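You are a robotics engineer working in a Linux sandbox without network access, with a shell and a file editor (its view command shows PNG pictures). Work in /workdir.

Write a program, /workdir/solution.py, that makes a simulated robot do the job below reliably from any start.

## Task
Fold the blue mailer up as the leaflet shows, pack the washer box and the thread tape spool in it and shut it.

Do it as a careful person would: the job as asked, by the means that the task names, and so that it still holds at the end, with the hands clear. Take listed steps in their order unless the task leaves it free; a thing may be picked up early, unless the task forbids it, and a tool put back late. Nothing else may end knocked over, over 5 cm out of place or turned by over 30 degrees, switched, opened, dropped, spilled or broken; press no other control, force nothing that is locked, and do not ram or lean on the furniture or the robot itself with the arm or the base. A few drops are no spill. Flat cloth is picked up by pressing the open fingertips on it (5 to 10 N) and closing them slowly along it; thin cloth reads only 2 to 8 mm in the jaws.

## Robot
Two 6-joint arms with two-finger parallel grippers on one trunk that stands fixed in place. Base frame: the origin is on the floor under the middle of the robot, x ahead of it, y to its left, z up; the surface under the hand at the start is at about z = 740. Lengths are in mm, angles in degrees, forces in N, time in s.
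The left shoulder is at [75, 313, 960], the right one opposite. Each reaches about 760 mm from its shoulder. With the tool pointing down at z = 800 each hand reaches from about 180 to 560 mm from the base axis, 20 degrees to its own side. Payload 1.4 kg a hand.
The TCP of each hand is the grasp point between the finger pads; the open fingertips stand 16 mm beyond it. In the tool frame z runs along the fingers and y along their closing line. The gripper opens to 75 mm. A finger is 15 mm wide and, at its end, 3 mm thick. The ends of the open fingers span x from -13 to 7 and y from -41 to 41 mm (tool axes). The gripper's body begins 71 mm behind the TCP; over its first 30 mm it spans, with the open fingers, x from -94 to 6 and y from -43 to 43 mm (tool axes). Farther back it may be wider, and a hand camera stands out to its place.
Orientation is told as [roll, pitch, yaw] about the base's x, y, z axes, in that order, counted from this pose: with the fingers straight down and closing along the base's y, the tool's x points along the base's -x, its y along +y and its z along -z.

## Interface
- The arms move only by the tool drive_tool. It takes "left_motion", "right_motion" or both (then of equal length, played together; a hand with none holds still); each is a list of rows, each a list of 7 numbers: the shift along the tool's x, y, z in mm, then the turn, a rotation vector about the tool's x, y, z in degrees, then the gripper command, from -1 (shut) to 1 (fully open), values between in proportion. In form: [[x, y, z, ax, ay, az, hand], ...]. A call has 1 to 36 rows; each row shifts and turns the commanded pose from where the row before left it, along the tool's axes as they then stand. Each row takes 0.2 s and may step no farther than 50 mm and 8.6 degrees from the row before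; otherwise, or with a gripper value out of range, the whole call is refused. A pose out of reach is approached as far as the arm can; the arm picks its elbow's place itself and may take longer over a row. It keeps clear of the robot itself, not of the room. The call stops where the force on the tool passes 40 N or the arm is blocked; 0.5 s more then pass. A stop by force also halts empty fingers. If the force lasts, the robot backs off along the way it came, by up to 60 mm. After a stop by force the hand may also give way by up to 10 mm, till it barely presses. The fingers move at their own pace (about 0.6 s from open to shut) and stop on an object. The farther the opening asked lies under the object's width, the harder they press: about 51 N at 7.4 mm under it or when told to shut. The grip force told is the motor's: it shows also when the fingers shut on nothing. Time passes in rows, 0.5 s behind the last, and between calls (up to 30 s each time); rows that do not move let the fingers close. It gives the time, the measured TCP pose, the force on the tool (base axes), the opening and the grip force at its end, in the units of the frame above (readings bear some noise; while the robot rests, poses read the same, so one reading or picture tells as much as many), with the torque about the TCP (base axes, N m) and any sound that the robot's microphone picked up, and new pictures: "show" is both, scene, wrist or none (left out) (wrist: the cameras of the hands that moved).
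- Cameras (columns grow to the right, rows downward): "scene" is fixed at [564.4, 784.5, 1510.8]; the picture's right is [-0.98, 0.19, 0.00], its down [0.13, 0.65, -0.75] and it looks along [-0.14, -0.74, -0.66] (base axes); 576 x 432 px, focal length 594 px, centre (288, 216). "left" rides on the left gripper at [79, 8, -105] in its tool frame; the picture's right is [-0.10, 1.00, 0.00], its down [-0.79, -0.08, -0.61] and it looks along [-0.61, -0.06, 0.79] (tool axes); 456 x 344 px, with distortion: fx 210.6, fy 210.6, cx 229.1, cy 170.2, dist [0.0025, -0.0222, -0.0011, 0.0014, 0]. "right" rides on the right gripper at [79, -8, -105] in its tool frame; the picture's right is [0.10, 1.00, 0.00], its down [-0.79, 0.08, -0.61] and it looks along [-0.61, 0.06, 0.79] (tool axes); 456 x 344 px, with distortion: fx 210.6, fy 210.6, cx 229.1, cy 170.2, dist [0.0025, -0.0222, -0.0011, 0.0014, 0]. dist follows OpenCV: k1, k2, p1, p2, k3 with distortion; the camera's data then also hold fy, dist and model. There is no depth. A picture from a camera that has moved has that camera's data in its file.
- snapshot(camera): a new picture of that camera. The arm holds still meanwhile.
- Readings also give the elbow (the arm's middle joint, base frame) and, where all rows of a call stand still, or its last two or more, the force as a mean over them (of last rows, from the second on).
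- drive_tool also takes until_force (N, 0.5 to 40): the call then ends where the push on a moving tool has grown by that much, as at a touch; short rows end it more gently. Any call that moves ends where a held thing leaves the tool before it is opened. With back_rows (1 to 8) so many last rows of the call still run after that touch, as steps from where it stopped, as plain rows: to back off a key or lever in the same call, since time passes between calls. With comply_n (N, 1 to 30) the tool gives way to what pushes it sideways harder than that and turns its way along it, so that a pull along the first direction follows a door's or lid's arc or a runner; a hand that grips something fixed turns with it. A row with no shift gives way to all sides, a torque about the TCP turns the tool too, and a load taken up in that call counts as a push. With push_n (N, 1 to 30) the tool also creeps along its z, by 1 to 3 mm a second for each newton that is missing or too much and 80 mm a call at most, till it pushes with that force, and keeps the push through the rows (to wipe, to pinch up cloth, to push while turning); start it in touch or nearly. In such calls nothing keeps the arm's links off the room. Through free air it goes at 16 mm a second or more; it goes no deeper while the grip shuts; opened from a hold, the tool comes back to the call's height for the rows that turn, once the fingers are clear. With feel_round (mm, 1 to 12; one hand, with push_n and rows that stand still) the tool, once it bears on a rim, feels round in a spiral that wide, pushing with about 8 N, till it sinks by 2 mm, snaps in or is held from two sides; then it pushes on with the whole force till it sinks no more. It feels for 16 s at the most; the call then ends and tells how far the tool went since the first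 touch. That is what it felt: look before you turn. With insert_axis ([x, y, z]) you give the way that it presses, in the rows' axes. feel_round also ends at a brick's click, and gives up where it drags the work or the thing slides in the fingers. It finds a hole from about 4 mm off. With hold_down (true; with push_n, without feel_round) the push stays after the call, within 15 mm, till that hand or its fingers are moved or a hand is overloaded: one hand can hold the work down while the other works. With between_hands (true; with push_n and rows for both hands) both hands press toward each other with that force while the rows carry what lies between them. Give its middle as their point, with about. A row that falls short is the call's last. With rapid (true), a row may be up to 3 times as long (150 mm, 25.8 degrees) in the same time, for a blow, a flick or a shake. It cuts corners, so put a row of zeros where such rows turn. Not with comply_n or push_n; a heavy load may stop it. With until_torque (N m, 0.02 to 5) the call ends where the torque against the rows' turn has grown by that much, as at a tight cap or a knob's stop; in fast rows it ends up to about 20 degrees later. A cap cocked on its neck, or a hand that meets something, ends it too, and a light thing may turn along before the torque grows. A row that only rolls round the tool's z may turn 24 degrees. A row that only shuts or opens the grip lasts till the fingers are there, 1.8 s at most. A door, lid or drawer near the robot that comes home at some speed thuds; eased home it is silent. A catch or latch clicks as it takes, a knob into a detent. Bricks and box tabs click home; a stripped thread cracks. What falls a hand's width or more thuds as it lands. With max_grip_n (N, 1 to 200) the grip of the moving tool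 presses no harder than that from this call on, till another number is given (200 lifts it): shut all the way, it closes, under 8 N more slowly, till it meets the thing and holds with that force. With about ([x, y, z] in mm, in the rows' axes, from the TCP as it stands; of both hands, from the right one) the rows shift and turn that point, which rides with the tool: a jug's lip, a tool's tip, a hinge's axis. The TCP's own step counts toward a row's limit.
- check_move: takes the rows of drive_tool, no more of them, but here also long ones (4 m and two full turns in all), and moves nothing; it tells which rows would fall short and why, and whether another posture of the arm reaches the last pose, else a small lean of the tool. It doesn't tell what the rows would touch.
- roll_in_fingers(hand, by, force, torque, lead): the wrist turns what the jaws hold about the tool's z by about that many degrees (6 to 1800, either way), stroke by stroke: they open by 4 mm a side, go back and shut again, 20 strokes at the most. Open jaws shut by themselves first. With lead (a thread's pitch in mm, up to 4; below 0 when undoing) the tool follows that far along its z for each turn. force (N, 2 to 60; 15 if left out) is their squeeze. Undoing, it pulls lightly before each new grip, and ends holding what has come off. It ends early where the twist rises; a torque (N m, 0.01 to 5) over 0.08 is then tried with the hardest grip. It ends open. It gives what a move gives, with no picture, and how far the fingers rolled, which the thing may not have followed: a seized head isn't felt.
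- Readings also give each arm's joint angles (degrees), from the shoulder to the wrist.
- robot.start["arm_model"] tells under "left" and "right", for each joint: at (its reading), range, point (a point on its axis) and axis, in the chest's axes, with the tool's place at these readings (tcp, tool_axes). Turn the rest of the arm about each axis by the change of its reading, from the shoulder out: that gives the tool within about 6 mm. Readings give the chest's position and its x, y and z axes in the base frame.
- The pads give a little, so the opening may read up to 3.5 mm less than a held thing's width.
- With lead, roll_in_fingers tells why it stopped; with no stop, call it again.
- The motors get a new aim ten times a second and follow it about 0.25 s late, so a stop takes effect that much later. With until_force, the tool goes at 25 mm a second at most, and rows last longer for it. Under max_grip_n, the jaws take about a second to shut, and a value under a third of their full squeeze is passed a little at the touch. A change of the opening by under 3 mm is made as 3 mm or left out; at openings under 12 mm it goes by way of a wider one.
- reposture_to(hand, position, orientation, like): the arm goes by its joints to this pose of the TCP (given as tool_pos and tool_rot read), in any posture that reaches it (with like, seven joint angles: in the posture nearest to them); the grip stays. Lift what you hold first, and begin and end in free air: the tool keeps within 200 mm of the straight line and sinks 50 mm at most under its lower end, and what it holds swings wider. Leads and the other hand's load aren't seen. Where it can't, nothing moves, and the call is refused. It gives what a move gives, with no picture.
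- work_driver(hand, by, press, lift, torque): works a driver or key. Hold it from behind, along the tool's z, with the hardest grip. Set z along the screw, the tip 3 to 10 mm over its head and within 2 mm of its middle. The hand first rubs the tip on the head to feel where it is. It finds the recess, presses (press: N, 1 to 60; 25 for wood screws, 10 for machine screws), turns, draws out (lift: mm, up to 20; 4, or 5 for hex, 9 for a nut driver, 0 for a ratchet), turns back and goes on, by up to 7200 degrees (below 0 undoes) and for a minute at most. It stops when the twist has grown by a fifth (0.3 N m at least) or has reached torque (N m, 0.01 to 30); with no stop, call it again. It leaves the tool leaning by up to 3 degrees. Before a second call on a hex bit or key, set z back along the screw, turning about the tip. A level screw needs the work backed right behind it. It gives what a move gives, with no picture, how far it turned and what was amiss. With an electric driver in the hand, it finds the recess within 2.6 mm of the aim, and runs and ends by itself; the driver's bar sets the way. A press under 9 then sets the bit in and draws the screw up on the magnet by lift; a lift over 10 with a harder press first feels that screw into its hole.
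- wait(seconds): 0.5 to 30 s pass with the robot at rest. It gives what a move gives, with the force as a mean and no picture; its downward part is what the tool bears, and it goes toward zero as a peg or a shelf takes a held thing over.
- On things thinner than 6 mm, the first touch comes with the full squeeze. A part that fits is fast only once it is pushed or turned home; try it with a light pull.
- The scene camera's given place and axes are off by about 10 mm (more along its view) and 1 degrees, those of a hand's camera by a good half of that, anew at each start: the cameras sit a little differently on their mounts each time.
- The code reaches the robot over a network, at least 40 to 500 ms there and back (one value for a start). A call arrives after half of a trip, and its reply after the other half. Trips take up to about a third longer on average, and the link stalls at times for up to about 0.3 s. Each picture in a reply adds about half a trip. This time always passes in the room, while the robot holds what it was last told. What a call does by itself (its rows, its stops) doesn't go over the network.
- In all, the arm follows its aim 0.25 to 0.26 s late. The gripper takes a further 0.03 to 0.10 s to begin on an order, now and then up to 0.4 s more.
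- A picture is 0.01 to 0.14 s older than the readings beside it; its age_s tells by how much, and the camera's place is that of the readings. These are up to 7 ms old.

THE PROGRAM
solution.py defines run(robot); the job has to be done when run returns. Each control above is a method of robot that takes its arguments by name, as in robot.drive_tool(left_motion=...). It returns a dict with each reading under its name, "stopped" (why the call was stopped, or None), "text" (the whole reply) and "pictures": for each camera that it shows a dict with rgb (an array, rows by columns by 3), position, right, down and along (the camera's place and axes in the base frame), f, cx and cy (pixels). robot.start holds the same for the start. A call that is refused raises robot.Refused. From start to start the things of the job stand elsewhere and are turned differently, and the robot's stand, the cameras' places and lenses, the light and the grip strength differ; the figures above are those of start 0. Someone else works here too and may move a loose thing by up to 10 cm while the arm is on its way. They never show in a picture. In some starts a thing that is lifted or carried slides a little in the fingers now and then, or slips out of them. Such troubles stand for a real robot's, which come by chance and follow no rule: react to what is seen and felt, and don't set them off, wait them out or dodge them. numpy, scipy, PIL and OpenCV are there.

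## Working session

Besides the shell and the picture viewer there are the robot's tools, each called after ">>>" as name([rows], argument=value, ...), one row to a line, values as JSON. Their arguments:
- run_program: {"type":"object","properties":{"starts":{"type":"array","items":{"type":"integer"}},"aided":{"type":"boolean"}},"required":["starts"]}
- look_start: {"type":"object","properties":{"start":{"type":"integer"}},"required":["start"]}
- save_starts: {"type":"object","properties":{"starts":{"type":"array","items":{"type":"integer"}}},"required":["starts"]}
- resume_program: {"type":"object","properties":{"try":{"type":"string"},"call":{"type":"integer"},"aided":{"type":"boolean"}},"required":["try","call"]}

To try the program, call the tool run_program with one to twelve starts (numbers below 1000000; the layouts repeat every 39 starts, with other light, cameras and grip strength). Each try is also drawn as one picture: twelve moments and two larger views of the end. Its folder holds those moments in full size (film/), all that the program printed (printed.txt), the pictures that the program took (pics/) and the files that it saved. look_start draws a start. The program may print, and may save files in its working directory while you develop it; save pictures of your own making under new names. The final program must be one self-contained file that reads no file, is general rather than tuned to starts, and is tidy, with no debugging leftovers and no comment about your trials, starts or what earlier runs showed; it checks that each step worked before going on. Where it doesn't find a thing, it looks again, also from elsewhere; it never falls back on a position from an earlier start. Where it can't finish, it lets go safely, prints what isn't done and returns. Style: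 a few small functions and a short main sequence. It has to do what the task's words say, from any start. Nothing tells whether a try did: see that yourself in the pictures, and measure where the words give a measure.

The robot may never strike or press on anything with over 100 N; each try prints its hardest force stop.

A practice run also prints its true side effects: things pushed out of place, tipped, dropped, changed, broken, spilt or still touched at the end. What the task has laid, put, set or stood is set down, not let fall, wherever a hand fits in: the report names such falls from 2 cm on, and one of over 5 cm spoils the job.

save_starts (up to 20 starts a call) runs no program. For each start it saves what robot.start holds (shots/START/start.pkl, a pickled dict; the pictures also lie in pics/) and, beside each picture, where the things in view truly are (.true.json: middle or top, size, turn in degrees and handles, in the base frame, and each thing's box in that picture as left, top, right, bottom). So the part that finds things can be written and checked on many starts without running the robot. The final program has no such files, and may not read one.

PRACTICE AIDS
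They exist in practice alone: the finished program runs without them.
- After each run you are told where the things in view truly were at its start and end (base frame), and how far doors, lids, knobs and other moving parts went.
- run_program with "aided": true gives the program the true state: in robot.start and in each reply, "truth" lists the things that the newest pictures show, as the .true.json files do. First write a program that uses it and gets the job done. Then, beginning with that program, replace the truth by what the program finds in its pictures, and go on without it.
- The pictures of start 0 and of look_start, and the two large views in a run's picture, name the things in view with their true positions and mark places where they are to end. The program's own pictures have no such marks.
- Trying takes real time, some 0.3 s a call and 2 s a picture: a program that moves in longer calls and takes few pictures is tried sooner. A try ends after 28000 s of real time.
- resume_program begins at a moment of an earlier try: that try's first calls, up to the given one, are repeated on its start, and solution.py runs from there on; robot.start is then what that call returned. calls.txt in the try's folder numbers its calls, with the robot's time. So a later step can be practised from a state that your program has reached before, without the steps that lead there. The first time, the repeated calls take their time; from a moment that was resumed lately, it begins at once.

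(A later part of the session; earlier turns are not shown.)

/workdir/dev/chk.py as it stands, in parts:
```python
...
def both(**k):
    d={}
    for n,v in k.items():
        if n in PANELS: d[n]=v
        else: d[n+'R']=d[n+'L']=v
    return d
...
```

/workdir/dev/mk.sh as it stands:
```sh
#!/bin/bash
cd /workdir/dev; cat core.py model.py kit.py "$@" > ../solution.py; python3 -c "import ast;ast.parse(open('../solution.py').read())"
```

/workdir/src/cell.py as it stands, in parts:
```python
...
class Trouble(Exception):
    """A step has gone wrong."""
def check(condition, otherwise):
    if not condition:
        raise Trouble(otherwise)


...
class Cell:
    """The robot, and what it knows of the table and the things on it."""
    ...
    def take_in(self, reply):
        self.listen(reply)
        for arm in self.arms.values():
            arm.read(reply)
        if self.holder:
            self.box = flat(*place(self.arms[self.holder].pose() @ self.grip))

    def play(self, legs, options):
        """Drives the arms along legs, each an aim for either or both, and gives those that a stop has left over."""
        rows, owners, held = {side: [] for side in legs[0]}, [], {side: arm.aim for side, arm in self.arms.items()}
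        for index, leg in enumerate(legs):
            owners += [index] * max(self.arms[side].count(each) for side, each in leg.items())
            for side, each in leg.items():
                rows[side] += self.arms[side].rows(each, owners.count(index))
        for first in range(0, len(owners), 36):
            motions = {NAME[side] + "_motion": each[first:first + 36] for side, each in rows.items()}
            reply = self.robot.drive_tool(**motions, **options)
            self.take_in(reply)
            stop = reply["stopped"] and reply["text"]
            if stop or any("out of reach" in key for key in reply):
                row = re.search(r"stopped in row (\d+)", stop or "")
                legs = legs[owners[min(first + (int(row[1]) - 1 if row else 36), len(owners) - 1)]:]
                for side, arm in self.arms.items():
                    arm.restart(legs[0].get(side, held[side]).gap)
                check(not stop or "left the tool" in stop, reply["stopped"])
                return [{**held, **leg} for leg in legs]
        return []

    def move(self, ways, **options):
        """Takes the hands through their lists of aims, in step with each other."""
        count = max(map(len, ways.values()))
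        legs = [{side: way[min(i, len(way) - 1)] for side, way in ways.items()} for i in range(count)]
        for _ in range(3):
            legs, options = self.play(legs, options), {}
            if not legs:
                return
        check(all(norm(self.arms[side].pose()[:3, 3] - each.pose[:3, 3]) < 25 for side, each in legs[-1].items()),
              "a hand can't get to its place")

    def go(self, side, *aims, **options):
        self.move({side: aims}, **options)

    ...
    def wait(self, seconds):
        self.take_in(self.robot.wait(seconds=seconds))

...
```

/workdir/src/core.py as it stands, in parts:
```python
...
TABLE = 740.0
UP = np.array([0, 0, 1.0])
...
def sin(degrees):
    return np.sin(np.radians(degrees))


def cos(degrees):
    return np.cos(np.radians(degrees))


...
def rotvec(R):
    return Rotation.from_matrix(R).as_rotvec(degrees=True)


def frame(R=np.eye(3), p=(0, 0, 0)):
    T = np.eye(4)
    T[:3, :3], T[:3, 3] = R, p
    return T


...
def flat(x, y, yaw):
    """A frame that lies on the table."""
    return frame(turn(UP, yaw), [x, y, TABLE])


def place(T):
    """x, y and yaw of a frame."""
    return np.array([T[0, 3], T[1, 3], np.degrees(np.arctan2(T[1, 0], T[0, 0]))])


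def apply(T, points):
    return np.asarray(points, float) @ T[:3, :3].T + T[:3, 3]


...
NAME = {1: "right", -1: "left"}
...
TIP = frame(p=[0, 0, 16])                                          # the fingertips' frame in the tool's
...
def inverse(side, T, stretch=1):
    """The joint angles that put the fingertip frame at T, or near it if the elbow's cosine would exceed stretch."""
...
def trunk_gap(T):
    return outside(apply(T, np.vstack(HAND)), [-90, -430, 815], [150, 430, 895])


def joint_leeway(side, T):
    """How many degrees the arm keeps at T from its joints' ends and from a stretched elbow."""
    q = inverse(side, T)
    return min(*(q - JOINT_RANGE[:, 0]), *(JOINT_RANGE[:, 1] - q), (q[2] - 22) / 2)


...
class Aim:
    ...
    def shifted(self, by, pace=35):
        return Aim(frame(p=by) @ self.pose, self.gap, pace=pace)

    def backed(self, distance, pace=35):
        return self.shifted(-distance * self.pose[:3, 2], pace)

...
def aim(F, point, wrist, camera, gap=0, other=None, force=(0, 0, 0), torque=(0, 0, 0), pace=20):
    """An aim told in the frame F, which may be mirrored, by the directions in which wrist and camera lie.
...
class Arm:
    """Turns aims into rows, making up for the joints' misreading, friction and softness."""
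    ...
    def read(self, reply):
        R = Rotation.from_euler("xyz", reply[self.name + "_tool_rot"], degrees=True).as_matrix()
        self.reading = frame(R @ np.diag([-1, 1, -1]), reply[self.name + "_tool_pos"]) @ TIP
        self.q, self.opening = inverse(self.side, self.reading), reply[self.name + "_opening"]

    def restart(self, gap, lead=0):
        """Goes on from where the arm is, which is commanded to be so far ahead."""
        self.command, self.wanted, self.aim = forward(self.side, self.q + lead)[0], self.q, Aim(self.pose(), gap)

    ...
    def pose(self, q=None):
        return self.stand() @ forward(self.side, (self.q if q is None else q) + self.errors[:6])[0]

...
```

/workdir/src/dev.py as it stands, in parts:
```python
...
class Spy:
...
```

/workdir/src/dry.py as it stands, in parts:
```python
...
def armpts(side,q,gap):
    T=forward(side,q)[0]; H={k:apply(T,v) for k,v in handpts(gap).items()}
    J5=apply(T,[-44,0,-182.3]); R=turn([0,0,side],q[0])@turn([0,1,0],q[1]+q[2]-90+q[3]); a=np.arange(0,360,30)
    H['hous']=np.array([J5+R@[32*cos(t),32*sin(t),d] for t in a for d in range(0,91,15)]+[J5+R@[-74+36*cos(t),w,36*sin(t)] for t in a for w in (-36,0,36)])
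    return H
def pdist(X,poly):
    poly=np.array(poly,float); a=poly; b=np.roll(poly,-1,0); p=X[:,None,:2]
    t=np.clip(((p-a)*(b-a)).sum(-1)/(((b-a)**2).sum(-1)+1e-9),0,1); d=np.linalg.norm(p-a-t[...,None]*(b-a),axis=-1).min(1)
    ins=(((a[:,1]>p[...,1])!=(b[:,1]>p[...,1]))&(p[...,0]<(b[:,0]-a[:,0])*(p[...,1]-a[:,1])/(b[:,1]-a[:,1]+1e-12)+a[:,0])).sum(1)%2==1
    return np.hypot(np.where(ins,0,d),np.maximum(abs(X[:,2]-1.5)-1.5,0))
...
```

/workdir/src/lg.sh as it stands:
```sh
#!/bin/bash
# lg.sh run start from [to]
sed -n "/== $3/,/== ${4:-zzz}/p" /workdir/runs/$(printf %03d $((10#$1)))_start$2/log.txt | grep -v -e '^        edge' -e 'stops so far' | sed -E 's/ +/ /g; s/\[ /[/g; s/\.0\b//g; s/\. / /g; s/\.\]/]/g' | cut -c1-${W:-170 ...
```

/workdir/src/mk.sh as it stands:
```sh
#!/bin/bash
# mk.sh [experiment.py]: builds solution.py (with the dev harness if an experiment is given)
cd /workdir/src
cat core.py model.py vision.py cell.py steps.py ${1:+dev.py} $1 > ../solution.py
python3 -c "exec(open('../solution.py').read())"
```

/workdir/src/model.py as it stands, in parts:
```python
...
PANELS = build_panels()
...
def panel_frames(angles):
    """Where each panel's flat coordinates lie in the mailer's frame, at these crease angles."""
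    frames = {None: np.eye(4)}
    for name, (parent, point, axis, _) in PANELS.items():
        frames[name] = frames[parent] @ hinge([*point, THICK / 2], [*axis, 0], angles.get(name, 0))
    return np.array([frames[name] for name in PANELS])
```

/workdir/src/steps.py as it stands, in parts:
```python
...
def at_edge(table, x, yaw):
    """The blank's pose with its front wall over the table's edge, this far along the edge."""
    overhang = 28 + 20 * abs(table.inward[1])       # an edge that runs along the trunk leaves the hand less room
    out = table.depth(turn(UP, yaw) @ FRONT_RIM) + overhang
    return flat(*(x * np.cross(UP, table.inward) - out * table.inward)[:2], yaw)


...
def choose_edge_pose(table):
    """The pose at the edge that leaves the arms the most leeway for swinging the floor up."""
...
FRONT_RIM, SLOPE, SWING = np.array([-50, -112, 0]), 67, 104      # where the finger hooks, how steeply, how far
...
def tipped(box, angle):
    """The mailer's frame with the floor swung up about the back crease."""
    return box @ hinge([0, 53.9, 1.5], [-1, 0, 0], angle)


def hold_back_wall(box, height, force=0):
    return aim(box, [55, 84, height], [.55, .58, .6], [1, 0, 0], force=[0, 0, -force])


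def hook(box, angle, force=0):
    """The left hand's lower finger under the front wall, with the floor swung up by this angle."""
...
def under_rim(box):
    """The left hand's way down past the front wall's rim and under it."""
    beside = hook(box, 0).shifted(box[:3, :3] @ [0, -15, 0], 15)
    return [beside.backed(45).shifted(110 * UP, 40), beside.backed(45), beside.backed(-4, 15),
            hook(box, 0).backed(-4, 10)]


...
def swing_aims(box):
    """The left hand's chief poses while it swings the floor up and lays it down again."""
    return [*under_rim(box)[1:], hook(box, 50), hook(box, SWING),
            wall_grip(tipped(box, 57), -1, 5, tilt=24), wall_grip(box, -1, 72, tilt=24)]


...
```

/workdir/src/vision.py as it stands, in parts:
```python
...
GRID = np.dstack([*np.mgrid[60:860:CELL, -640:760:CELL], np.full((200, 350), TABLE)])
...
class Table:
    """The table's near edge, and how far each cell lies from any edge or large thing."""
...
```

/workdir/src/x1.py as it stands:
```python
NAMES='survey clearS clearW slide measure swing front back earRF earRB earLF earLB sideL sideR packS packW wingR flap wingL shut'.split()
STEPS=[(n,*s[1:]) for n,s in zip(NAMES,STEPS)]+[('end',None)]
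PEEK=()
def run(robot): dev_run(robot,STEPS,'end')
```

```bash
cd /workdir/src
W=200 ./lg.sh 69 33 slide | head -70
```

```text
== slide (call 16)
 #20 stroke:929 t34 r p[205 -127 128] e[-0.5 0.8 -2.2] o74.6 | l p[-228 -73 130] e[1.7 0.1 0.3] o75
 LOOK 22 stroke:931 cpu 1.1 est [356.4 88.8 -96.3] 
 true [370, 91, 742] -96 t0 
 #23 stroke:929 t42 r p[218 -60 127] e[2.6 -1 -3.1] o75 | l p[-221 -34 131] e[0 -0.4 0.6] o75
 LOOK 25 stroke:931 cpu 0.9 est [329.4 92.5 -101.5] 
 true [342, 94, 742] -101 t0 
== measure (call 23)
 #26 measure_arms:952 t48 r p[213 73 108] e[0.7 -1.5 -2.3] o75 | l p[-45 22 108] e[-2.1 -0.9 -1.6] o75
 #29 measure_arms:952 t52 r p[208 113 148] e[-1.3 -1.3 -1.8] o75 | l p[-56 61 149] e[0.2 0.7 -0.7] o75
 #32 measure_arms:952 t59 r p[258 142 118] e[-1.1 -3 -2.2] o75 | l p[-114 66 118] e[-0.7 -2.9 -1.9] o75
 #35 measure_arms:952 t65 r p[205 112 118] e[0.9 -2 -2.1] o75 | l p[-52 60 118] e[-1.1 -1.3 -1.8] o75
 #38 measure_arms:952 t70 r p[273 75 148] e[0.3 -1.6 -1.7] o75 | l p[-100 -0 149] e[-0.3 -1.1 -1.1] o75
 LOOK 40 measure_arms:952 cpu 3 est [332.1 91.8 -101.3] 
 true [342, 94, 742] -101 t0 
== swing (call 38)
 #41 swing_floor:1013 t78 r p[57 81 3] e[2.3 -2.8 -2.3] o0
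 TEXT 42 left hand out of reach, approached as far as the arm can: row 20 (row 20: the arm would meet the robot's body; short by 27 mm and 0 degrees)
 #43 swing_floor:1015 t88 l p[-49 122 156] e[1.4 3.9 -0.7] o71.9
 #45 swing_floor:1017 t96 l p[-45 -26 118] e[-1.3 -3.8 -3.6] o0
TROUBLE swing_floor the front wall wasn't caught
 #46 get_clear:1554 t100 r p[93 123 37] e[5.2 3.8 -54.2] o24
 #47 get_clear:1555 t102 r p[280 70 114] e[6.7 -2.5 -36 ] o75
 #48 get_clear:1554 t105 l p[-70 -53 217] e[-1.1 -3.6 -2 ] o24
 #49 get_clear:1555 t109 l p[-101 -5 146] e[-1.6 -3.1 -4 ] o75
 #50 get_clear:1554 t112 r p[314 62 211] e[-0.2 -1.9 -1.1] o75
 #51 get_clear:1555 t113 r p[276 70 149] e[2.8 -2.7 -1.3] o75
 LOOK 53 attempt:1563 cpu 1.3 est [347.5 60.8 -97.9] 
 true [359, 63, 742] -98 t0 
 #55 stroke:929 t124 r p[177 -43 131] e[-2 1.5 0.9] o75 | l p[-260 -29 131] e[1 0.5 0.8] o75
 LOOK 57 stroke:931 cpu 1.1 est [325.2 95 -103.3] 
 true [336, 96, 742] -103 t0 
 #58 swing_floor:1013 t131 r p[53 82 3] e[-1.7 -2 -2 ] o0
 TEXT 59 left hand out of reach, approached as far as the arm can: row 8 (row 8: the arm would meet the robot's body; short by 7 mm and 0 degrees)
 #60 swing_floor:1015 t138 l p[-50 124 158] e[-0.2 6.2 1.4] o71.9
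 #62 swing_floor:1017 t146 l p[-46 -25 119] e[-1.7 -2.7 -2.7] o0
TROUBLE swing_floor the front wall wasn't caught
 #63 get_clear:1554 t149 r p[101 117 45] e[13.3 -1.8 -46.2] o24
 #64 get_clear:1555 t152 r p[278 82 122] e[6.3 -8 -28.2] o75
 #65 get_clear:1554 t155 l p[-70 -50 218] e[-1.4 -0.7 -0.7] o24
 #66 get_clear:1555 t159 l p[-100 0 148] e[-1.7 -1.8 -2.1] o75
 #67 get_clear:1554 t162 r p[312 79 219] e[-0 1.7 -1.7] o75
 #68 get_clear:1555 t163 r p[274 92 148] e[2.4 2 -2.1] o75
 LOOK 70 attempt:1563 cpu 1.3 est [341.3 58.1 -100.2] Lfe=4
 true [353, 60, 742] -100 t0 
 #72 stroke:929 t174 r p[174 -28 130] e[-0.6 0.8 0.2] o75 | l p[-265 -35 130] e[-0.7 -0.6 -0.2] o75
 LOOK 74 stroke:931 cpu 1.3 est [326.8 96.3 -103.5] Lfe=4
 true [337, 97, 742] -103 t0 
 #75 swing_floor:1013 t181 r p[55 82 3] e[-0.4 -2.1 -2 ] o0
 TEXT 76 left hand out of reach, approached as far as the arm can: row 8 (row 8: the arm would meet the robot's body; short by 6 mm and 0 degrees)
 #77 swing_floor:1015 t188 l p[-49 123 158] e[0.9 4.8 1.8] o71.9
 #79 swing_floor:1017 t196 l p[-44 -25 119] e[-0.4 -3 -2 ] o0
TROUBLE swing_floor the front wall wasn't caught
 #80 get_clear:1554 t200 r p[103 113 43] e[14.5 -5.8 -48.2] o24
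 #81 get_clear:1555 t202 r p[279 84 120] e[6.1 -5.9 -29.7] o74.8
 #82 get_clear:1554 t205 l p[-70 -51 218] e[-1.2 -1.7 -0.4] o24
 #83 get_clear:1555 t209 l p[-98 -2 149] e[-1.5 -2.4 -0.7] o74.8
 #84 get_clear:1554 t212 r p[314 79 218] e[-0 -0.6 -0.7] o74.8
 #85 get_clear:1555 t213 r p[274 91 151] e[1.5 1.7 1 ] o74.8
 LOOK 87 attempt:1563 cpu 1.4 est [342.7 64.9 -101 ] front=3 Lfe=5
 true [354, 66, 741] -101 t0 
 #88 stroke:929 t223 r p[181 -28 128] e[-1.9 -1.1 -1.7] o75 | l p[-253 -39 130] e[2.6 0.4 -0.3] o75
 LOOK 90 stroke:931 cpu 1.2 est [327.9 94.2 -103.5] front=3 Lfe=5
 true [338, 95, 742] -103 t0 
 #91 swing_floor:1013 t229 r p[55 80 3] e[0.1 -4.4 -2.1] o0
 TEXT 92 left hand out of reach, approached as far as the arm can: row 9 (row 9: the arm would meet the robot's body; short by 28 mm and 0 degrees)
 #93 swing_floor:1015 t236 l p[-51 124 156] e[-0.6 6.4 -1 ] o71.9
 #95 swing_floor:1017 t245 l p[-47 -25 117] e[-2.6 -3.5 -4.5] o0
TROUBLE swing_floor the front wall wasn't caught
 #96 get_clear:1554 t249 r p[103 114 39] e[15.3 -4.9 -52 ] o24
```

View /workdir/runs/069_start33/film.png

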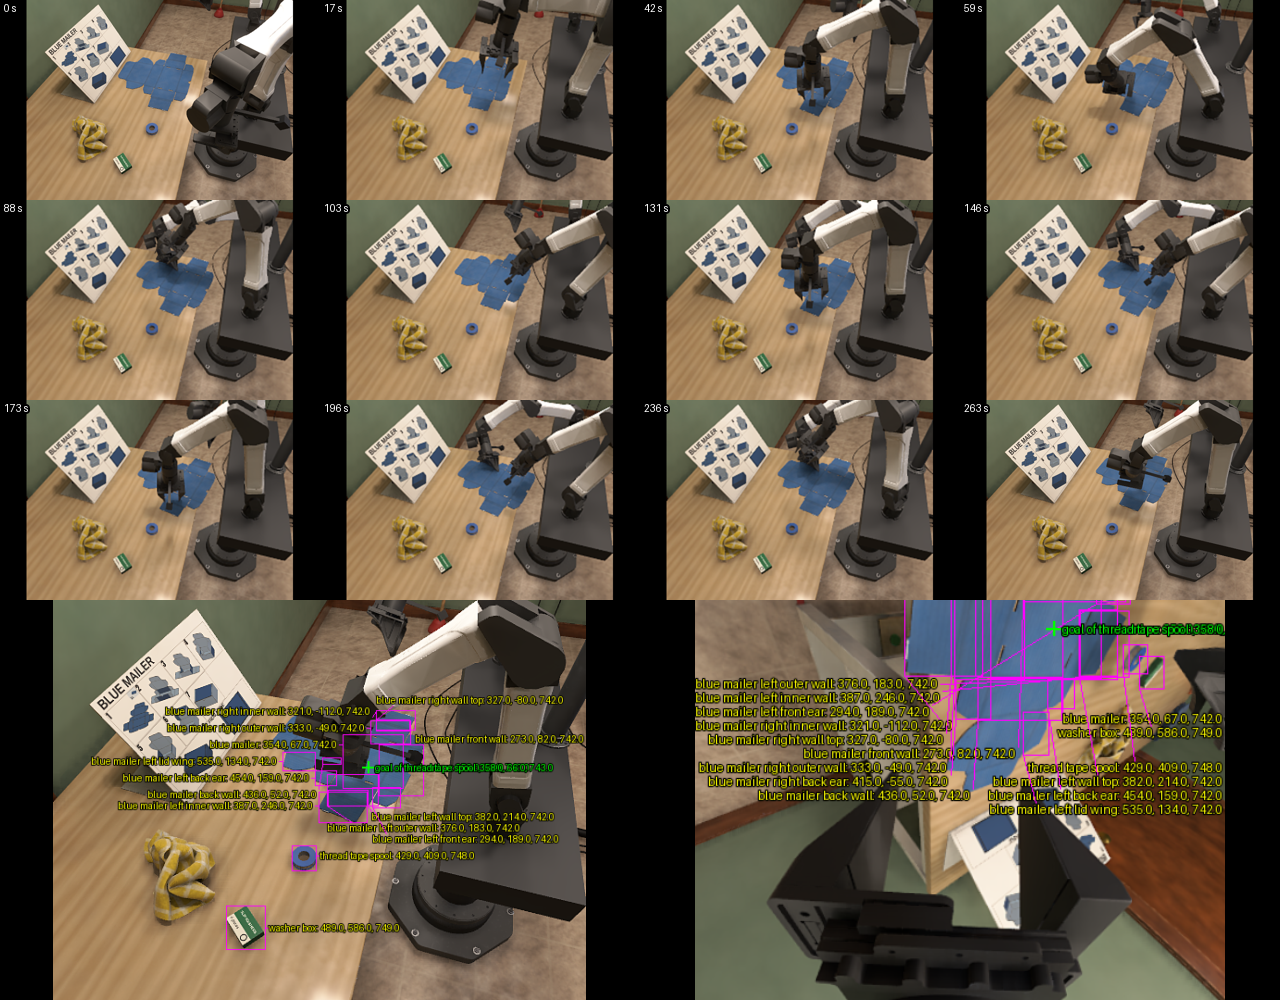

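```bash
cd /workdir/runs; grep -H -A1 "out of reach" 0[56]*/log.txt | grep -v '^--' | grep -v "069_start\(33\|72\)" | sed -E 's/ +/ /g; s/hand out of reach, approached as far as the arm can//; s/.log.txt//' | cut -c1-210 | head -60; echo; W=200 /workdir/src/lg.sh 69 72 swing | head -12; head -c 1500 069_start33/calls.txt | tail -5; sed -n 40,46p 069_start33/calls.txt
```

```text
064_start1: TEXT 36 left : row 3 (row 3: the arm would meet the other arm; short by 21.0 mm and 3.0 degrees)
064_start1: TEXT 36 right : row 3 (row 3: the arm would meet the other arm; short by 23.0 mm and 3.0 degrees)
064_start1- TEXT 36 stopped in row 4 (left hand): the arm was blocked (arm near the other arm); the commanded pose is now the measured one
064_start12: TEXT 58 left : row 2 (row 2: the arm would meet the other arm; short by 12.0 mm and 1.0 degrees)
064_start12: TEXT 58 right : row 2 (row 2: the arm would meet the other arm; short by 19.0 mm and 2.0 degrees)
064_start12: TEXT 59 left : row 1 (row 1: the arm would meet the other arm; short by 22.0 mm and 2.0 degrees)
064_start12: TEXT 59 right : row 1 (row 1: the arm would meet the other arm; short by 32.0 mm and 4.0 degrees)
064_start12- TEXT 59 stopped in row 1 (left hand): the arm was blocked (hand on the other arm); the commanded pose is now the measured one
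064_start12: TEXT 60 right : row 8 (row 8: the arm would meet the other arm; short by 22.0 mm and 1.0 degrees)
064_start12: TEXT 61 right : row 1 (row 1: the arm would meet the other arm; short by 34.0 mm and 2.0 degrees)
064_start12: TEXT 62 right : row 1 (row 1: the arm would meet the other arm; short by 36.0 mm and 2.0 degrees)
064_start12- #62 get_clear:1468 t117 r p[ 54. 173. 134.] e[0. 0. 0.] o74.6

== swing (call 38)
 #41 swing_floor:1013 t87 r p[58 83 3] e[3 -0.5 -1.7] o0
 TEXT 42 left hand out of reach, approached as far as the arm can: row 20 (row 20: the arm would meet the robot's body; short by 7 mm and 0 degrees)
 #43 swing_floor:1015 t97 l p[-47 122 155] e[3.1 4.3 -1.9] o72
 #45 swing_floor:1017 t106 l p[-44 -25 117] e[-0.3 -3 -4.8] o0
TROUBLE swing_floor the front wall wasn't caught
 #46 get_clear:1554 t110 r p[102 111 46] e[13.7 -8.2 -45.2] o24
 #47 get_clear:1555 t112 r p[248 103 120] e[6 -9.5 -30.4] o75
 #48 get_clear:1554 t115 l p[-69 -51 215] e[-0.1 -1.5 -3.3] o24
 #49 get_clear:1555 t120 l p[-119 -10 147] e[-0.5 -1.6 -3.3] o75
 #50 get_clear:1554 t122 r p[283 103 220] e[0.8 1.1 0.8] o75
 #51 get_clear:1555 t124 r p[244 114 150] e[2.2 1.6 0.5] o75
71 172.9 s drive_tool
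72 174.4 s drive_tool
73 174.6 s snapshot
74 175.0 s snapshot
75 180.8 s drive40 70.3 s snapshot
41 78.3 s drive_tool
42 83.0 s drive_tool
43 88.0 s drive_tool
44 91.7 s wait
45 96.5 s drive_tool
46 99.8 s drive_tool
```

```bash
cd /workdir/runs; grep -h "stopped in" 0[456]*/log.txt | sed -E 's/ *TEXT [0-9]+ //; s/[0-9.]+/N/g' | sort | uniq -c; cd ../src; cat > x3.py <<'E'
def run(robot):
    cell=Cell(Spy(robot)); R=cell.robot; Z=[0,0,0,0,0,0,-1]
    def at(x,y,z,side): return aim(np.eye(4),[x,y,TABLE+z],[0,0,1],[0,-side,0],0,pace=40)
    def sync():
        cell.wait(.5)
        for a in cell.arms.values(): a.restart(0)
    def case(name,fn):
        sync(); cell.move({1:[at(430,-330,60,1),at(430,-330,8,1)],-1:[at(290,150,90,-1),at(290,150,90,-1)]})
        r=R.drive_tool(right_motion=[[0,0,8,0,0,0,-1]]*5); z0=r['right_tool_pos'][2]
        r=fn(); print(name,[l for l in r['text'].split('\n') if 'row' in l],r['stopped'],'right force',r['right_contact_force'],'left',r['left_tool_pos'])
        r=R.drive_tool(right_motion=[[0,0,-20,0,0,0,-1]]*4,left_motion=[[0,0,-5,0,0,0,-1]]*4); print('   right rose',round(r['right_tool_pos'][2]-z0),'(80 if reset, 48 if not) left',r['left_tool_pos'])
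    def toward(v,n):
        s=cell.arms[-1].reading[:3,:3].T@v; return [[*s,0,0,0,-1]]*n
    case('none',lambda:R.wait(seconds=.5))
    case('A',lambda:R.drive_tool(left_motion=np.array(toward([-25,0,0],8)).tolist()))
    case('B',lambda:R.drive_tool(left_motion=np.array(toward([-25,0,0],8)).tolist(),right_motion=[Z]*8))
    case('C',lambda:R.drive_tool(left_motion=np.array(toward([-25,0,0],16)).tolist(),right_motion=[[0,0,-1,0,0,0,-1]]*16))
    case('D',lambda:R.drive_tool(left_motion=np.array(toward([0,0,-15],12)).tolist(),until_force=12))
    case('E',lambda:R.drive_tool(left_motion=np.array(toward([0,0,-15],12)).tolist(),right_motion=[Z]*12,until_force=12))
E
./mk.sh x3.py
```

```text
      1 FAILED earRF stopped in row N (left hand): the force on the tool passed its limit at N N (the readings are from after the stop); the commanded pose is now the measured one
      2 TROUBLE clear_way stopped in row N (left hand): the force on the tool passed its limit at N N (the readings are from after the stop); the commanded pose is now the measured one
      2 TROUBLE crease_back stopped in row N (right hand): the arm was blocked; the commanded pose is now the measured one
      5 TROUBLE fold_ear stopped in row N (left hand): the force on the tool passed its limit at N N (the readings are from after the stop); the commanded pose is now the measured one
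      1 TROUBLE slide_to_edge stopped in row N (left hand): the arm was blocked (arm near the other arm); the commanded pose is now the measured one
      1 TROUBLE slide_to_edge stopped in row N (left hand): the arm was blocked (hand on the other arm); the commanded pose is now the measured one
      1 TROUBLE slide_to_edge stopped in row N (left hand): the force on the tool passed its limit at N N (the readings are from after the stop); the commanded pose is now the measured one
      1 stopped in row N (left hand): the arm was blocked (arm near the other arm); the commanded pose is now the measured one
      1 stopped in row N (left hand): the arm was blocked (hand on the other arm); the commanded pose is now the measured one
      8 stopped in row N (left hand): the force on the tool passed its limit at N N (the readings are from after the stop); the commanded pose is now the measured one
     21 stopped in row N (left hand): the held thing left the tool; the commanded pose is now the measured one
      2 stopped in row N (right hand): the arm was blocked; the commanded pose is now the measured one
     58 stopped in row N (right hand): the held thing left the tool; the commanded pose is now the measured one
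```

>>> run_program(starts=[30], aided=true)

```text
start 30: the program ran to its end; ended at 66 s after 30 calls; force stops 0; side effects: none; picture: runs/070_start30/film.png
truly, at the start (base frame, mm): blue mailer middle [416.0, -2.0, 741.0], turned -166.0 degrees; washer box middle [624.0, 252.0, 749.0], turned -45.0 degrees; blue mailer inside top [417.0, -6.0, 743.0], turned -166.0 degrees; thread tape spool middle [690.0, 181.0, 748.0], turned 46.0 degrees; blue mailer right back ear middle [330.0, -107.0, 741.0], turned to 0.0 degrees (shut 90.0, open 0.0); blue mailer right outer wall middle [302.0, -30.0, 741.0], turned to -0.0 degrees (shut 90.0, open 0.0); blue mailer right wall top middle [271.0, -37.0, 741.0], turned to 0.0 degrees (shut 90.0, open 0.0); blue mailer right inner wall middle [240.0, -45.0, 741.0], turned to 0.0 degrees (shut 90.0, open 0.0); blue mailer right lid wing middle [359.0, -186.0, 741.0], turned to 0.0 degrees (shut 90.0, open 0.0); blue mailer back wall middle [436.0, -83.0, 741.0], turned to -0.0 degrees (shut 90.0, open 0.0); blue mailer right front ear middle [292.0, 52.0, 741.0], turned to -0.0 degrees (shut 90.0, open 0.0); blue mailer lid middle [455.0, -162.0, 741.0], turned to -0.0 degrees (shut 90.0, open 0.0); blue mailer front wall middle [397.0, 78.0, 741.0], turned to 0.0 degrees (shut 90.0, open 0.0); blue mailer left front ear middle [503.0, 103.0, 741.0], turned to -0.0 degrees (shut 90.0, open 0.0); blue mailer tuck flap middle [473.0, -238.0, 741.0], turned to -0.0 degrees (shut 90.0, open 0.0); blue mailer left back ear middle [541.0, -56.0, 741.0], turned to 0.0 degrees (shut 90.0, open 0.0)
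truly, at the end (base frame, mm): blue mailer middle [416.0, -2.0, 742.0], turned -166.0 degrees; washer box middle [624.0, 252.0, 749.0], turned -45.0 degrees; blue mailer inside top [417.0, -6.0, 743.0], turned -166.0 degrees; thread tape spool middle [690.0, 181.0, 748.0], turned 46.0 degrees; blue mailer right front ear middle [292.0, 52.0, 742.0], turned to -0.0 degrees (shut 90.0, open 0.0); blue mailer front wall middle [397.0, 78.0, 742.0], turned to -0.6 degrees (shut 90.0, open 0.0); blue mailer tuck flap middle [473.0, -238.0, 741.0], turned to 0.0 degrees (shut 90.0, open 0.0); blue mailer right outer wall middle [302.0, -30.0, 742.0], turned to 0.1 degrees (shut 90.0, open 0.0); blue mailer right lid wing middle [359.0, -186.0, 742.0], turned to 0.0 degrees (shut 90.0, open 0.0); blue mailer right wall top middle [271.0, -37.0, 742.0], turned to -0.0 degrees (shut 90.0, open 0.0); blue mailer lid middle [455.0, -162.0, 741.0], turned to 0.1 degrees (shut 90.0, open 0.0); blue mailer right inner wall middle [240.0, -45.0, 742.0], turned to -0.0 degrees (shut 90.0, open 0.0); blue mailer left front ear middle [503.0, 103.0, 742.0], turned to -0.0 degrees (shut 90.0, open 0.0); blue mailer left lid wing middle [550.0, -140.0, 741.0], turned to -0.0 degrees (shut 90.0, open 0.0); blue mailer right back ear middle [330.0, -107.0, 742.0], turned to 0.0 degrees (shut 90.0, open 0.0); blue mailer back wall middle [436.0, -83.0, 742.0], turned to 0.1 degrees (shut 90.0, open 0.0)
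truly, parts that move: blue mailer right back ear turns from 90 (shut) to 0 (open) degrees: 0 at the start, 0 to 0 on the way, 0 at the end; blue mailer right outer wall turns from 90 (shut) to 0 (open) degrees: -0 at the start, -0 to 0.1 on the way, 0.1 at the end; blue mailer right wall top turns from 90 (shut) to 0 (open) degrees: 0 at the start, 0 to 0 on the way, -0 at the end; blue mailer right inner wall turns from 90 (shut) to 0 (open) degrees: 0 at the start, 0 to 0 on the way, -0 at the end; blue mailer right lid wing turns from 90 (shut) to 0 (open) degrees: 0 at the start, 0 to 0 on the way, 0 at the end; blue mailer back wall turns from 90 (shut) to 0 (open) degrees: -0 at the start, -0 to 0.1 on the way, 0.1 at the end; blue mailer right front ear turns from 90 (shut) to 0 (open) degrees: -0 at the start, -0 to -0 on the way, -0 at the end; blue mailer lid turns from 90 (shut) to 0 (open) degrees: -0 at the start, -0 to 0.1 on the way, 0.1 at the end
none [] None right force [-8.6, 2.7, 21.6] left [289.2, 151.4, 843.9]
   right rose 39 (80 if reset, 48 if not) left [286.4, 151.2, 861.5]
A ["left hand out of reach, approached as far as the arm can: row 5 (row 5: the arm would meet the robot's body; short by 5.0 mm and 0.0 degrees)"] None right force [-7.3, 0.4, 18.0] left [171.2, 150.8, 847.4]
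   right rose 45 (80 if reset, 48 if not) left [168.1, 153.7, 864.4]
B ["left hand out of reach, approached as far as the arm can: row 6 (row 6: the arm would meet the robot's body; short by 23.0 mm and 0.0 degrees)"] None right force [-6.5, 0.9, 16.9] left [171.2, 147.1, 846.0]
   right rose 45 (80 if reset, 48 if not) left [166.7, 149.7, 864.0]
C ["left hand out of reach, approached as far as the arm can: row 6 (row 6: the arm would meet the robot's body; short by 24.0 mm and 0.0 degrees)"] None right force [-4.5, -0.1, 13.8] left [170.0, 144.1, 852.2]
   right rose 53 (80 if reset, 48 if not) left [166.6, 148.2, 866.6]
D ["stopped in row 11 (left hand): the force on the tool changed by as much as was asked; the commanded pose now lies on the row's line, as far along as the tool got"] stopped in row 11 (left hand): the force on the tool changed by as much as was asked; the commanded pose now lies on the row's line, as far along as the tool got right force [0.3, -0.2, 1.8] left [295.0, 145.0, 705.7]
   right rose 72 (80 if reset, 48 if not) left [295.2, 145.0, 723.5]
E ["stopped in row 12 (left hand): the force on the tool changed by as much as was asked; the commanded pose now lies on the row's line, as far along as the tool got"] stopped in row 12 (left hand): the force on the tool changed by as much as was asked; the commanded pose now lies on the row's line, as far along as the tool got right force [0.3, 0.7, 1.8] left [293.5, 147.3, 703.2]
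   right rose 73 (80 if reset, 48 if not) left [293.7, 146.7, 718.3]
```

```bash
cd /workdir/src
cat > x3.py <<'E'
def run(robot):
    arm=Arm(-1,robot.start)
    def ok(T):
        rows=[]; cur=arm.command
        for P in (frame(p=[140,0,150])@T,frame(p=[100,0,0])@T,T):
            s=TIP@inv(cur)@P@inv(TIP); rows.append([*s[:3,3],*rotvec(s[:3,:3]),.92]); cur=P
        t=robot.check_move(left_motion=np.array(rows).tolist())['text']
        return 'short' not in t, t
    for yaw in (-92,-102):
      for slope in (60,67,75,82,90):
        out=[]
        for z in (-27,-15,0,20,50,80,120):
            lo,hi,last=160,288,''
            for _ in range(6):
                m=(lo+hi)/2; good,t=ok(aim(flat(m,100,yaw),[0,0,z],[0,-cos(slope),sin(slope)],[-1,0,0],72,UP+[0,1,0]).pose)
                if good: hi=m
                else: lo=m; last=t
            out.append('%3.0f%s'%(hi,' ' if 'body' in last and 'row 3' in last[:40] else '?'))
        print(yaw,slope,*out)
E
./mk.sh x3.py
```

```text
(no output)
```

>>> run_program(starts=[33], aided=true)

```text
start 33: the program ran to its end; ended at 99 s after 420 calls; force stops 0; side effects: none; picture: runs/071_start33/film.png
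truly, at the start (base frame, mm): blue mailer middle [437.0, 83.0, 741.0], turned -90.0 degrees; washer box middle [489.0, 586.0, 749.0], turned 142.0 degrees; blue mailer inside top [441.0, 83.0, 743.0], turned -90.0 degrees; thread tape spool middle [429.0, 409.0, 748.0], turned 73.0 degrees; blue mailer right inner wall middle [436.0, -98.0, 741.0], turned to 0.0 degrees (shut 90.0, open 0.0); blue mailer right wall top middle [436.0, -67.0, 741.0], turned to 0.0 degrees (shut 90.0, open 0.0); blue mailer right front ear middle [355.0, -25.0, 741.0], turned to -0.0 degrees (shut 90.0, open 0.0); blue mailer right outer wall middle [436.0, -34.0, 741.0], turned to -0.0 degrees (shut 90.0, open 0.0); blue mailer right back ear middle [518.0, -26.0, 741.0], turned to 0.0 degrees (shut 90.0, open 0.0)
truly, at the end (base frame, mm): blue mailer middle [437.0, 83.0, 741.0], turned -90.0 degrees; washer box middle [489.0, 586.0, 749.0], turned 142.0 degrees; blue mailer inside top [441.0, 83.0, 743.0], turned -90.0 degrees; thread tape spool middle [429.0, 409.0, 748.0], turned 73.0 degrees; blue mailer right inner wall middle [436.0, -98.0, 741.0], turned to 0.0 degrees (shut 90.0, open 0.0); blue mailer right wall top middle [436.0, -67.0, 741.0], turned to 0.0 degrees (shut 90.0, open 0.0); blue mailer right front ear middle [355.0, -25.0, 741.0], turned to -0.0 degrees (shut 90.0, open 0.0); blue mailer right outer wall middle [436.0, -34.0, 741.0], turned to -0.0 degrees (shut 90.0, open 0.0); blue mailer right back ear middle [518.0, -26.0, 741.0], turned to 0.0 degrees (shut 90.0, open 0.0)
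truly, parts that move: blue mailer right inner wall turns from 90 (shut) to 0 (open) degrees: 0 at the start, 0 to 0 on the way, 0 at the end; blue mailer right wall top turns from 90 (shut) to 0 (open) degrees: 0 at the start, 0 to 0 on the way, 0 at the end; blue mailer right front ear turns from 90 (shut) to 0 (open) degrees: -0 at the start, -0 to -0 on the way, -0 at the end; blue mailer right outer wall turns from 90 (shut) to 0 (open) degrees: -0 at the start, -0 to -0 on the way, -0 at the end; blue mailer right back ear turns from 90 (shut) to 0 (open) degrees: 0 at the start, 0 to 0 on the way, 0 at the end
-92 60 238  232  234  234  234  210  162?
-92 67 218  226  226  226  224  200  162?
-92 75 208  216  216  216  214  192  162?
-92 82 204  204  204  204  202  184  162?
-92 90 196  196  196  196  192  178  288?
-102 60 246  238  248  248  248  220  168 
-102 67 226  240  240  240  238  208  162?
-102 75 218  228  228  228  226  196  162?
-102 82 220  220  220  220  216  190  162?
-102 90 210  210  210  210  206  184  288?
```

```bash
cd /workdir/src; python3 - <<'E'
def sub(f,a,b):
    s=open(f).read(); assert s.count(a)==1,(f,a,s.count(a)); open(f,'w').write(s.replace(a,b))
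sub('steps.py','overhang = 28 + 20 * abs','overhang = 22 + 28 * abs')
sub('steps.py','''    """The left hand's way down past the front wall's rim and under it."""
    beside = hook(box, 0).shifted(box[:3, :3] @ [0, -15, 0], 15)
    return [beside.backed(45).shifted(110 * UP, 40), beside.backed(45), beside.backed(-4, 15),
            hook(box, 0).backed(-4, 10)]
''','''    """The left hand's way down past the front wall's rim and under it, upright at first to keep off the trunk."""
    way = ((-12, 130, 80, 40), (-12, 30, 84, 35), (-10, 0, 83, 15), (-4, -13, 74, 10), (8, -26, SLOPE, 10))
    return [aim(box, FRONT_RIM + [0, y, z], [0, -cos(slope), sin(slope)], [-1, 0, 0], 72, UP, pace=pace)
            for y, z, slope, pace in way]
''')
sub('steps.py','''    return aim(box, [55, 84, height], [.55, .58, .6], [1, 0, 0], force=[0, 0, -force])''',
'''    back = np.interp(place(box)[2], [-115, -98], [.58, .44])
    return aim(box, [55, 84, height], [.56, back, .6], [1, 0, 0], force=[0, 0, -force])''')
s=open('cell.py').read()
a=s.index('    def play('); b=s.index('    def go(')
s=s[:a]+'''    def play(self, legs, options):
        """Drives the arms along legs, each an aim for either or both. Gives those left over if a call ends early."""
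        rows, owners, held = {side: [] for side in legs[0]}, [], {side: arm.aim for side, arm in self.arms.items()}
        for index, leg in enumerate(legs):
            owners += [index] * max(self.arms[side].count(each) for side, each in leg.items())
            for side, each in leg.items():
                rows[side] += self.arms[side].rows(each, owners.count(index))
        for first in range(0, len(owners), 36):
            motions = {NAME[side] + "_motion": each[first:first + 36] for side, each in rows.items()}
            reply = self.robot.drive_tool(**motions, **options)
            self.take_in(reply)
            stop, row = reply["stopped"], re.search(r"(?:stopped in|the arm can:) row (\\d+)", reply["text"])
            if stop or row:
                legs = legs[owners[first + (int(row[1]) - 1 if row else 0)]:]
                legs = [{**held, **leg} for leg in legs] if stop else legs
                for side, each in legs[0].items():
                    self.arms[side].restart(each.gap)
                check(not stop or "left the tool" in stop, stop)
                near = all(norm(self.arms[side].pose() - each.pose) < 15 for side, each in legs[0].items())
                return legs[1:] if near and not stop else legs
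        return []

    def move(self, ways, **options):
        """Takes the hands through their lists of aims, in step with each other."""
        count = max(map(len, ways.values()))
        legs = [{side: way[min(i, len(way) - 1)] for side, way in ways.items()} for i in range(count)]
        for _ in range(7):
            legs, options = self.play(legs, options), {}
            if not legs:
                return
        raise Trouble("a hand can't get to its place")

'''+s[b:]
open('cell.py','w').write(s)
E
cat > t35.py <<'E'
exec(open('dry.py').read())
t=Table.__new__(Table); t.inward=np.array([1.,0,0]); t.room=np.clip(np.minimum(GRID[...,1]+150,GRID[...,0]-266),0,None)
for t.edge in (255,266,276):
    b=choose_edge_pose(t); print(place(b),' '.join('%3.0f/%-3.0f'%(joint_leeway(-1,a.pose),trunk_gap(a.pose)) for a in swing_aims(b)),[round(joint_leeway(1,hold_back_wall(b,h).pose)) for h in (5,60)])
for yaw in (-120,-100):
    b=flat(335,60,yaw); H=armpts(1,inverse(1,hold_back_wall(b,4).pose),0); fr=dict(zip(PANELS,tipped(b,104)@panel_frames({'back':104})))
    print(yaw,{k:(round(min(pdist(apply(inv(F),X),PANELS[n][3]).min() for n,F in fr.items() if n.split()[-1] in ('floor','outer','top','inner','front') or 'front' in n)),round(X[:,2].min()-740)) for k,X in H.items()})
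E
python3 t35.py; grep -n "def rest" -A6 cell.py
```

```text
[337.  80. -98.]  38/39   36/39   30/26   26/17   40/90   42/218  27/89   19/39  [17, 16]
[ 343.2  100.  -102. ]  35/44   32/44   25/32   21/23   36/94   43/221  28/95   19/48  [17, 16]
[ 353.2   80.  -102. ]  40/54   38/54   30/42   26/33   41/103  40/230  31/104  22/58  [15, 15]
-120 {'tip': (23, 0), 'fing': (30, 12), 'palm': (24, 24), 'cyl': (60, 66), 'cam': (26, 14), 'hous': (67, 99)}
-100 {'tip': (23, -1), 'fing': (25, 14), 'palm': (14, 31), 'cyl': (45, 75), 'cam': (18, 14), 'hous': (67, 101)}
79:    def rest(self, ways):
80-        """Takes the hands along these ways to their waiting places."""
81-        self.move({side: [*way, home(self.bench, side)] for side, way in ways.items()})
82-        for side in ways:
83-            self.arms[side].restart(75, self.arms[side].lead)
84-
85-    def wait(self, seconds):
```

```bash
cd /workdir/src; ./mk.sh x1.py; W=190 ./lg.sh 69 32 clearW slide | head -24; echo; W=230 ./lg.sh 69 6 sideL packS | grep -v "^ #.*get_clear" | head -60
```

```text
== clearW (call 17)
 #18 reach_round:1283 t36 l p[-200 -229 100] e[1.2 2.2 1.4] o74.8
 #20 reach_round:1285 t40 l p[-233 -223 6] e[2.8 1.1 1.9] o74.8
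 #22 pick:1297 t46 l p[-236 -224 27] e[-0.4 0.2 -2.6] o0
TROUBLE clear_way the washer box wasn't caught
 #23 get_clear:1554 t49 r p[-98 172 327] e[1.2 -0.7 0.1] o75.1
 #24 get_clear:1555 t51 r p[-30 91 149] e[-0.4 -1.1 -0.8] o75.1
 #25 get_clear:1554 t54 l p[-216 -224 135] e[1.3 1.8 -1.8] o24.1
 #26 get_clear:1555 t56 l p[-79 -283 148] e[0.9 1.4 -1.5] o74.8
 LOOK 28 attempt:1563 cpu 1.3 est [311.3 -101.5 -172.3] 
 true [312, -102, 741] -172 t0 
 #29 reach_round:1283 t62 l p[-205 -228 101] e[-2.8 -1.1 2.4] o74.8
 #31 reach_round:1283 t64 l p[-221 -161 90] e[-0.8 -0.2 0.4] o74.8
 #33 reach_round:1285 t68 l p[-270 -150 7] e[4.8 -0.2 1.6] o74.8
 #35 pick:1297 t72 l p[-274 -150 29] e[0.7 -0.2 -2 ] o43.8
 #36 put:1309 t74 l p[-352 -295 31] e[1.6 1.4 0.1] o43.8
 #37 put:1311 t76 l p[-351 -296 7] e[2.9 0.4 1.4] o43.8
 #38 put:1314 t79 l p[-330 -304 101] e[0.5 -2 -2.5] o51.9
== slide (call 38)

== sideL (call 99)
 #101 raise_side:1137 t349 r p[52 -53 55] e[1.7 0.3 1.8] o2.4
 #102 raise_side:1138 t352 l p[-186 1 48] e[0.6 -0.7 1.8] o0
 #103 raise_side:1140 t353 r p[44 -53 38] e[1.1 0.4 2.6] o2.7
 #104 raise_side:1141 t356 l p[-103 -0 84] e[-1 -2.3 -0.9] o54.1
 #105 fold_side:1197 t359 l p[-66 2 56] e[0.8 2 3.6] o47.9
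 #106 let_go:1047 t365 r p[189 -48 151] e[-0.8 -1.2 0.7] o75.1
 #107 hold_upright:1159 t371 r p[64 53 111] e[2.3 2.6 -2.5] o2.4
 #108 fold_side:1205 t373 l p[-75 4 37] e[3.8 3.6 6.1] o21.8
 #110 seat_tabs:1170 t380 l p[-68 3 6] e[-0.2 3.1 2.2] o38.8
 #111 seat_tabs:1172 t383 l p[-81 2 14] e[-1.4 -2.3 -2.6] o9.2
 #112 work:773 t386 l p[-89 7 5] e[-8.2 -9.4 -11.7] o15.6 | r p[64 57 111] e[-3.3 -7.7 -2.9] o2.4
 #113 work:773 t389 l p[-77 11 94] e[2.5 1.2 2.5] o59.8 | r p[65 54 113] e[-2.9 -4.2 -0.7] o2.4
 #114 press_side:1183 t396 l p[-61 -10 56] e[1.9 -4.2 -5.2] o0
 #116 press_side:1185 t404 l p[-185 -37 150] e[0.9 1.3 0.2] o75.1
 #117 let_go:1047 t410 r p[194 -40 152] e[0 0.3 1.7] o73.1
 LOOK 119 fold_side:1211 cpu 1.8 est [387.3 12.3 -90 ] front=82 back=81 Rt=4 Rfe=97 Rbe=87 Lo=53 Lt=47 Li=61 Lfe=92 Lbe=88
 true [383, 10, 741] -90 t0 front=85? back=88? Rfe=93 Rbe=88 Lo=52 Lt=48 Li=63 Lfe=88 Lbe=86
TROUBLE fold_side the side has sprung open
 LOOK 121 attempt:1563 cpu 1.2 est [387.3 12.3 -90 ] front=82 back=80 Rt=4 Rfe=97 Rbe=89 Lo=53 Lt=47 Li=62 Lfe=92 Lbe=87
 true [383, 10, 741] -90 t0 front=85? back=88? Rfe=93 Rbe=88 Lo=52 Lt=48 Li=63 Lfe=88 Lbe=86
 #122 take_front_wall:1077 t423 r p[48 -45 34] e[-1.4 -3 -1.6] o2.4
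 LOOK 123 take_front_wall:1082 cpu 0.8 est [393.8 9.8 -88.9] front=89 back=78 Rt=4 Rfe=96 Rbe=87 Lo=53 Lt=49 Li=62 Lfe=92 Lbe=87
 true [390, 8, 742] -89 t0 front=90 back=78 Rfe=93 Rbe=88 Lo=52? Lt=48 Li=63 Lfe=88 Lbe=86?
 #124 fold_side:1200 t429 l p[-71 -5 51] e[-3.4 -3.9 -1.3] o49
 #125 let_go:1047 t434 r p[192 -45 149] e[0.8 0.6 -1.2] o75.1
 #126 hold_upright:1159 t440 r p[63 51 113] e[1.1 1.3 -0 ] o2
 #127 fold_side:1205 t442 l p[-79 -5 26] e[-0.5 -6.4 -4.4] o22.1
 #129 seat_tabs:1170 t449 l p[-71 -2 6] e[-2.9 -1.6 1.6] o38.4
 #130 seat_tabs:1172 t452 l p[-81 -1 14] e[-1.1 -4.2 -1.3] o8.8
 #131 work:773 t455 l p[-89 1 7] e[-7.8 -9.2 -8.6] o15.6 | r p[63 53 113] e[-4.5 -6.5 -0.4] o2.4
 #132 work:773 t458 l p[-83 6 90] e[-0.8 -0.9 -0.9] o59.5 | r p[63 52 113] e[-3.6 -4.7 0.1] o2
 TEXT 133 heard: click, click
 #133 press_side:1183 t465 l p[-71 -17 53] e[-9 -12.2 -8.1] o0
 #135 press_side:1185 t474 l p[-187 -37 153] e[-1.2 -0.9 3.2] o75.1
 #136 let_go:1047 t480 r p[193 -41 151] e[-1.3 0 1 ] o73.8
 LOOK 138 fold_side:1211 cpu 1.4 est [385.2 10.7 -89.4] front=88 back=89 Rt=4 Rfe=97 Rbe=89 Lo=90 Lt=95 Li=93 Lfe=90 Lbe=89
 true [381, 9, 741] -89 t0 front=88? back=89? Rfe=93 Rbe=88 Lo=90 Lt=93 Li=86 Lfe=89 Lbe=90
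== sideR (call 136)
 #139 take_front_wall:1077 t489 l p[-42 -48 35] e[-1.3 -7.3 -0.9] o2.4
 LOOK 140 take_front_wall:1082 cpu 0.6 est [390.5 9.5 -90 ] front=89 back=90 Rt=3 Rfe=97 Rbe=90 Lo=91 Lt=94 Li=92 Lfe=89 Lbe=87
 true [387, 6, 741] -90 t0 front=90 back=89 Rfe=93 Rbe=88? Lo=90 Lt=93 Li=86 Lfe=90 Lbe=90
 #141 raise_side:1137 t492 l p[-50 -54 49] e[-3 -4.5 -5 ] o2.4
 #142 raise_side:1138 t495 r p[193 4 46] e[2.1 -2.2 -0.4] o0
 #143 raise_side:1140 t496 l p[-43 -54 34] e[-2.4 -1.8 -1 ] o2.4
 #144 raise_side:1141 t500 r p[105 2 83] e[0.5 -1.3 -2.4] o54.4
 #145 fold_side:1197 t503 r p[69 3 52] e[2.1 3.5 0.1] o48.3
 #146 fold_side:1205 t504 r p[79 5 35] e[-0.5 5 4 ] o21.1
 #148 seat_tabs:1170 t512 r p[72 4 7] e[3.9 3.8 2.9] o38.8
 #149 seat_tabs:1172 t514 r p[85 4 14] e[5.3 0.9 -3.1] o9.2
 TEXT 150 heard: click, click
 #150 work:773 t517 r p[96 -1 5] e[11.7 -3.8 -11.4] o15.6 | l p[-42 -53 33] e[-2.9 -11.7 -2.3] o2.4
 #151 work:773 t520 r p[84 -1 90] e[2.4 0.6 -2.3] o59.5 | l p[-43 -53 35] e[-0.9 -8.4 -0.5] o2.4
 #152 press_side:1183 t527 r p[69 -14 51] e[6.8 -8.7 -9.7] o0
 #154 press_side:1185 t536 r p[194 -37 150] e[1.1 1.6 0.1] o75.1
 #155 let_go:1047 t541 l p[-187 -45 146] e[0.8 -3 -4 ] o73.4
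 LOOK 157 fold_side:1211 cpu 1.3 est [392.6 7.9 -89.6] front=90 back=89 Ro=91 Rt=93 Ri=86 Rfe=95 Rbe=91 Lo=91 Lt=92 Li=90 Lfe=90 Lbe=89
 true [387, 6, 741] -90 t0 front=90? back=89? Ro=90 Rt=93 Ri=86 Rfe=90 Rbe=90 Lo=90 Lt=93 Li=87 Lfe=90 Lbe=90
== packS (call 155)
```

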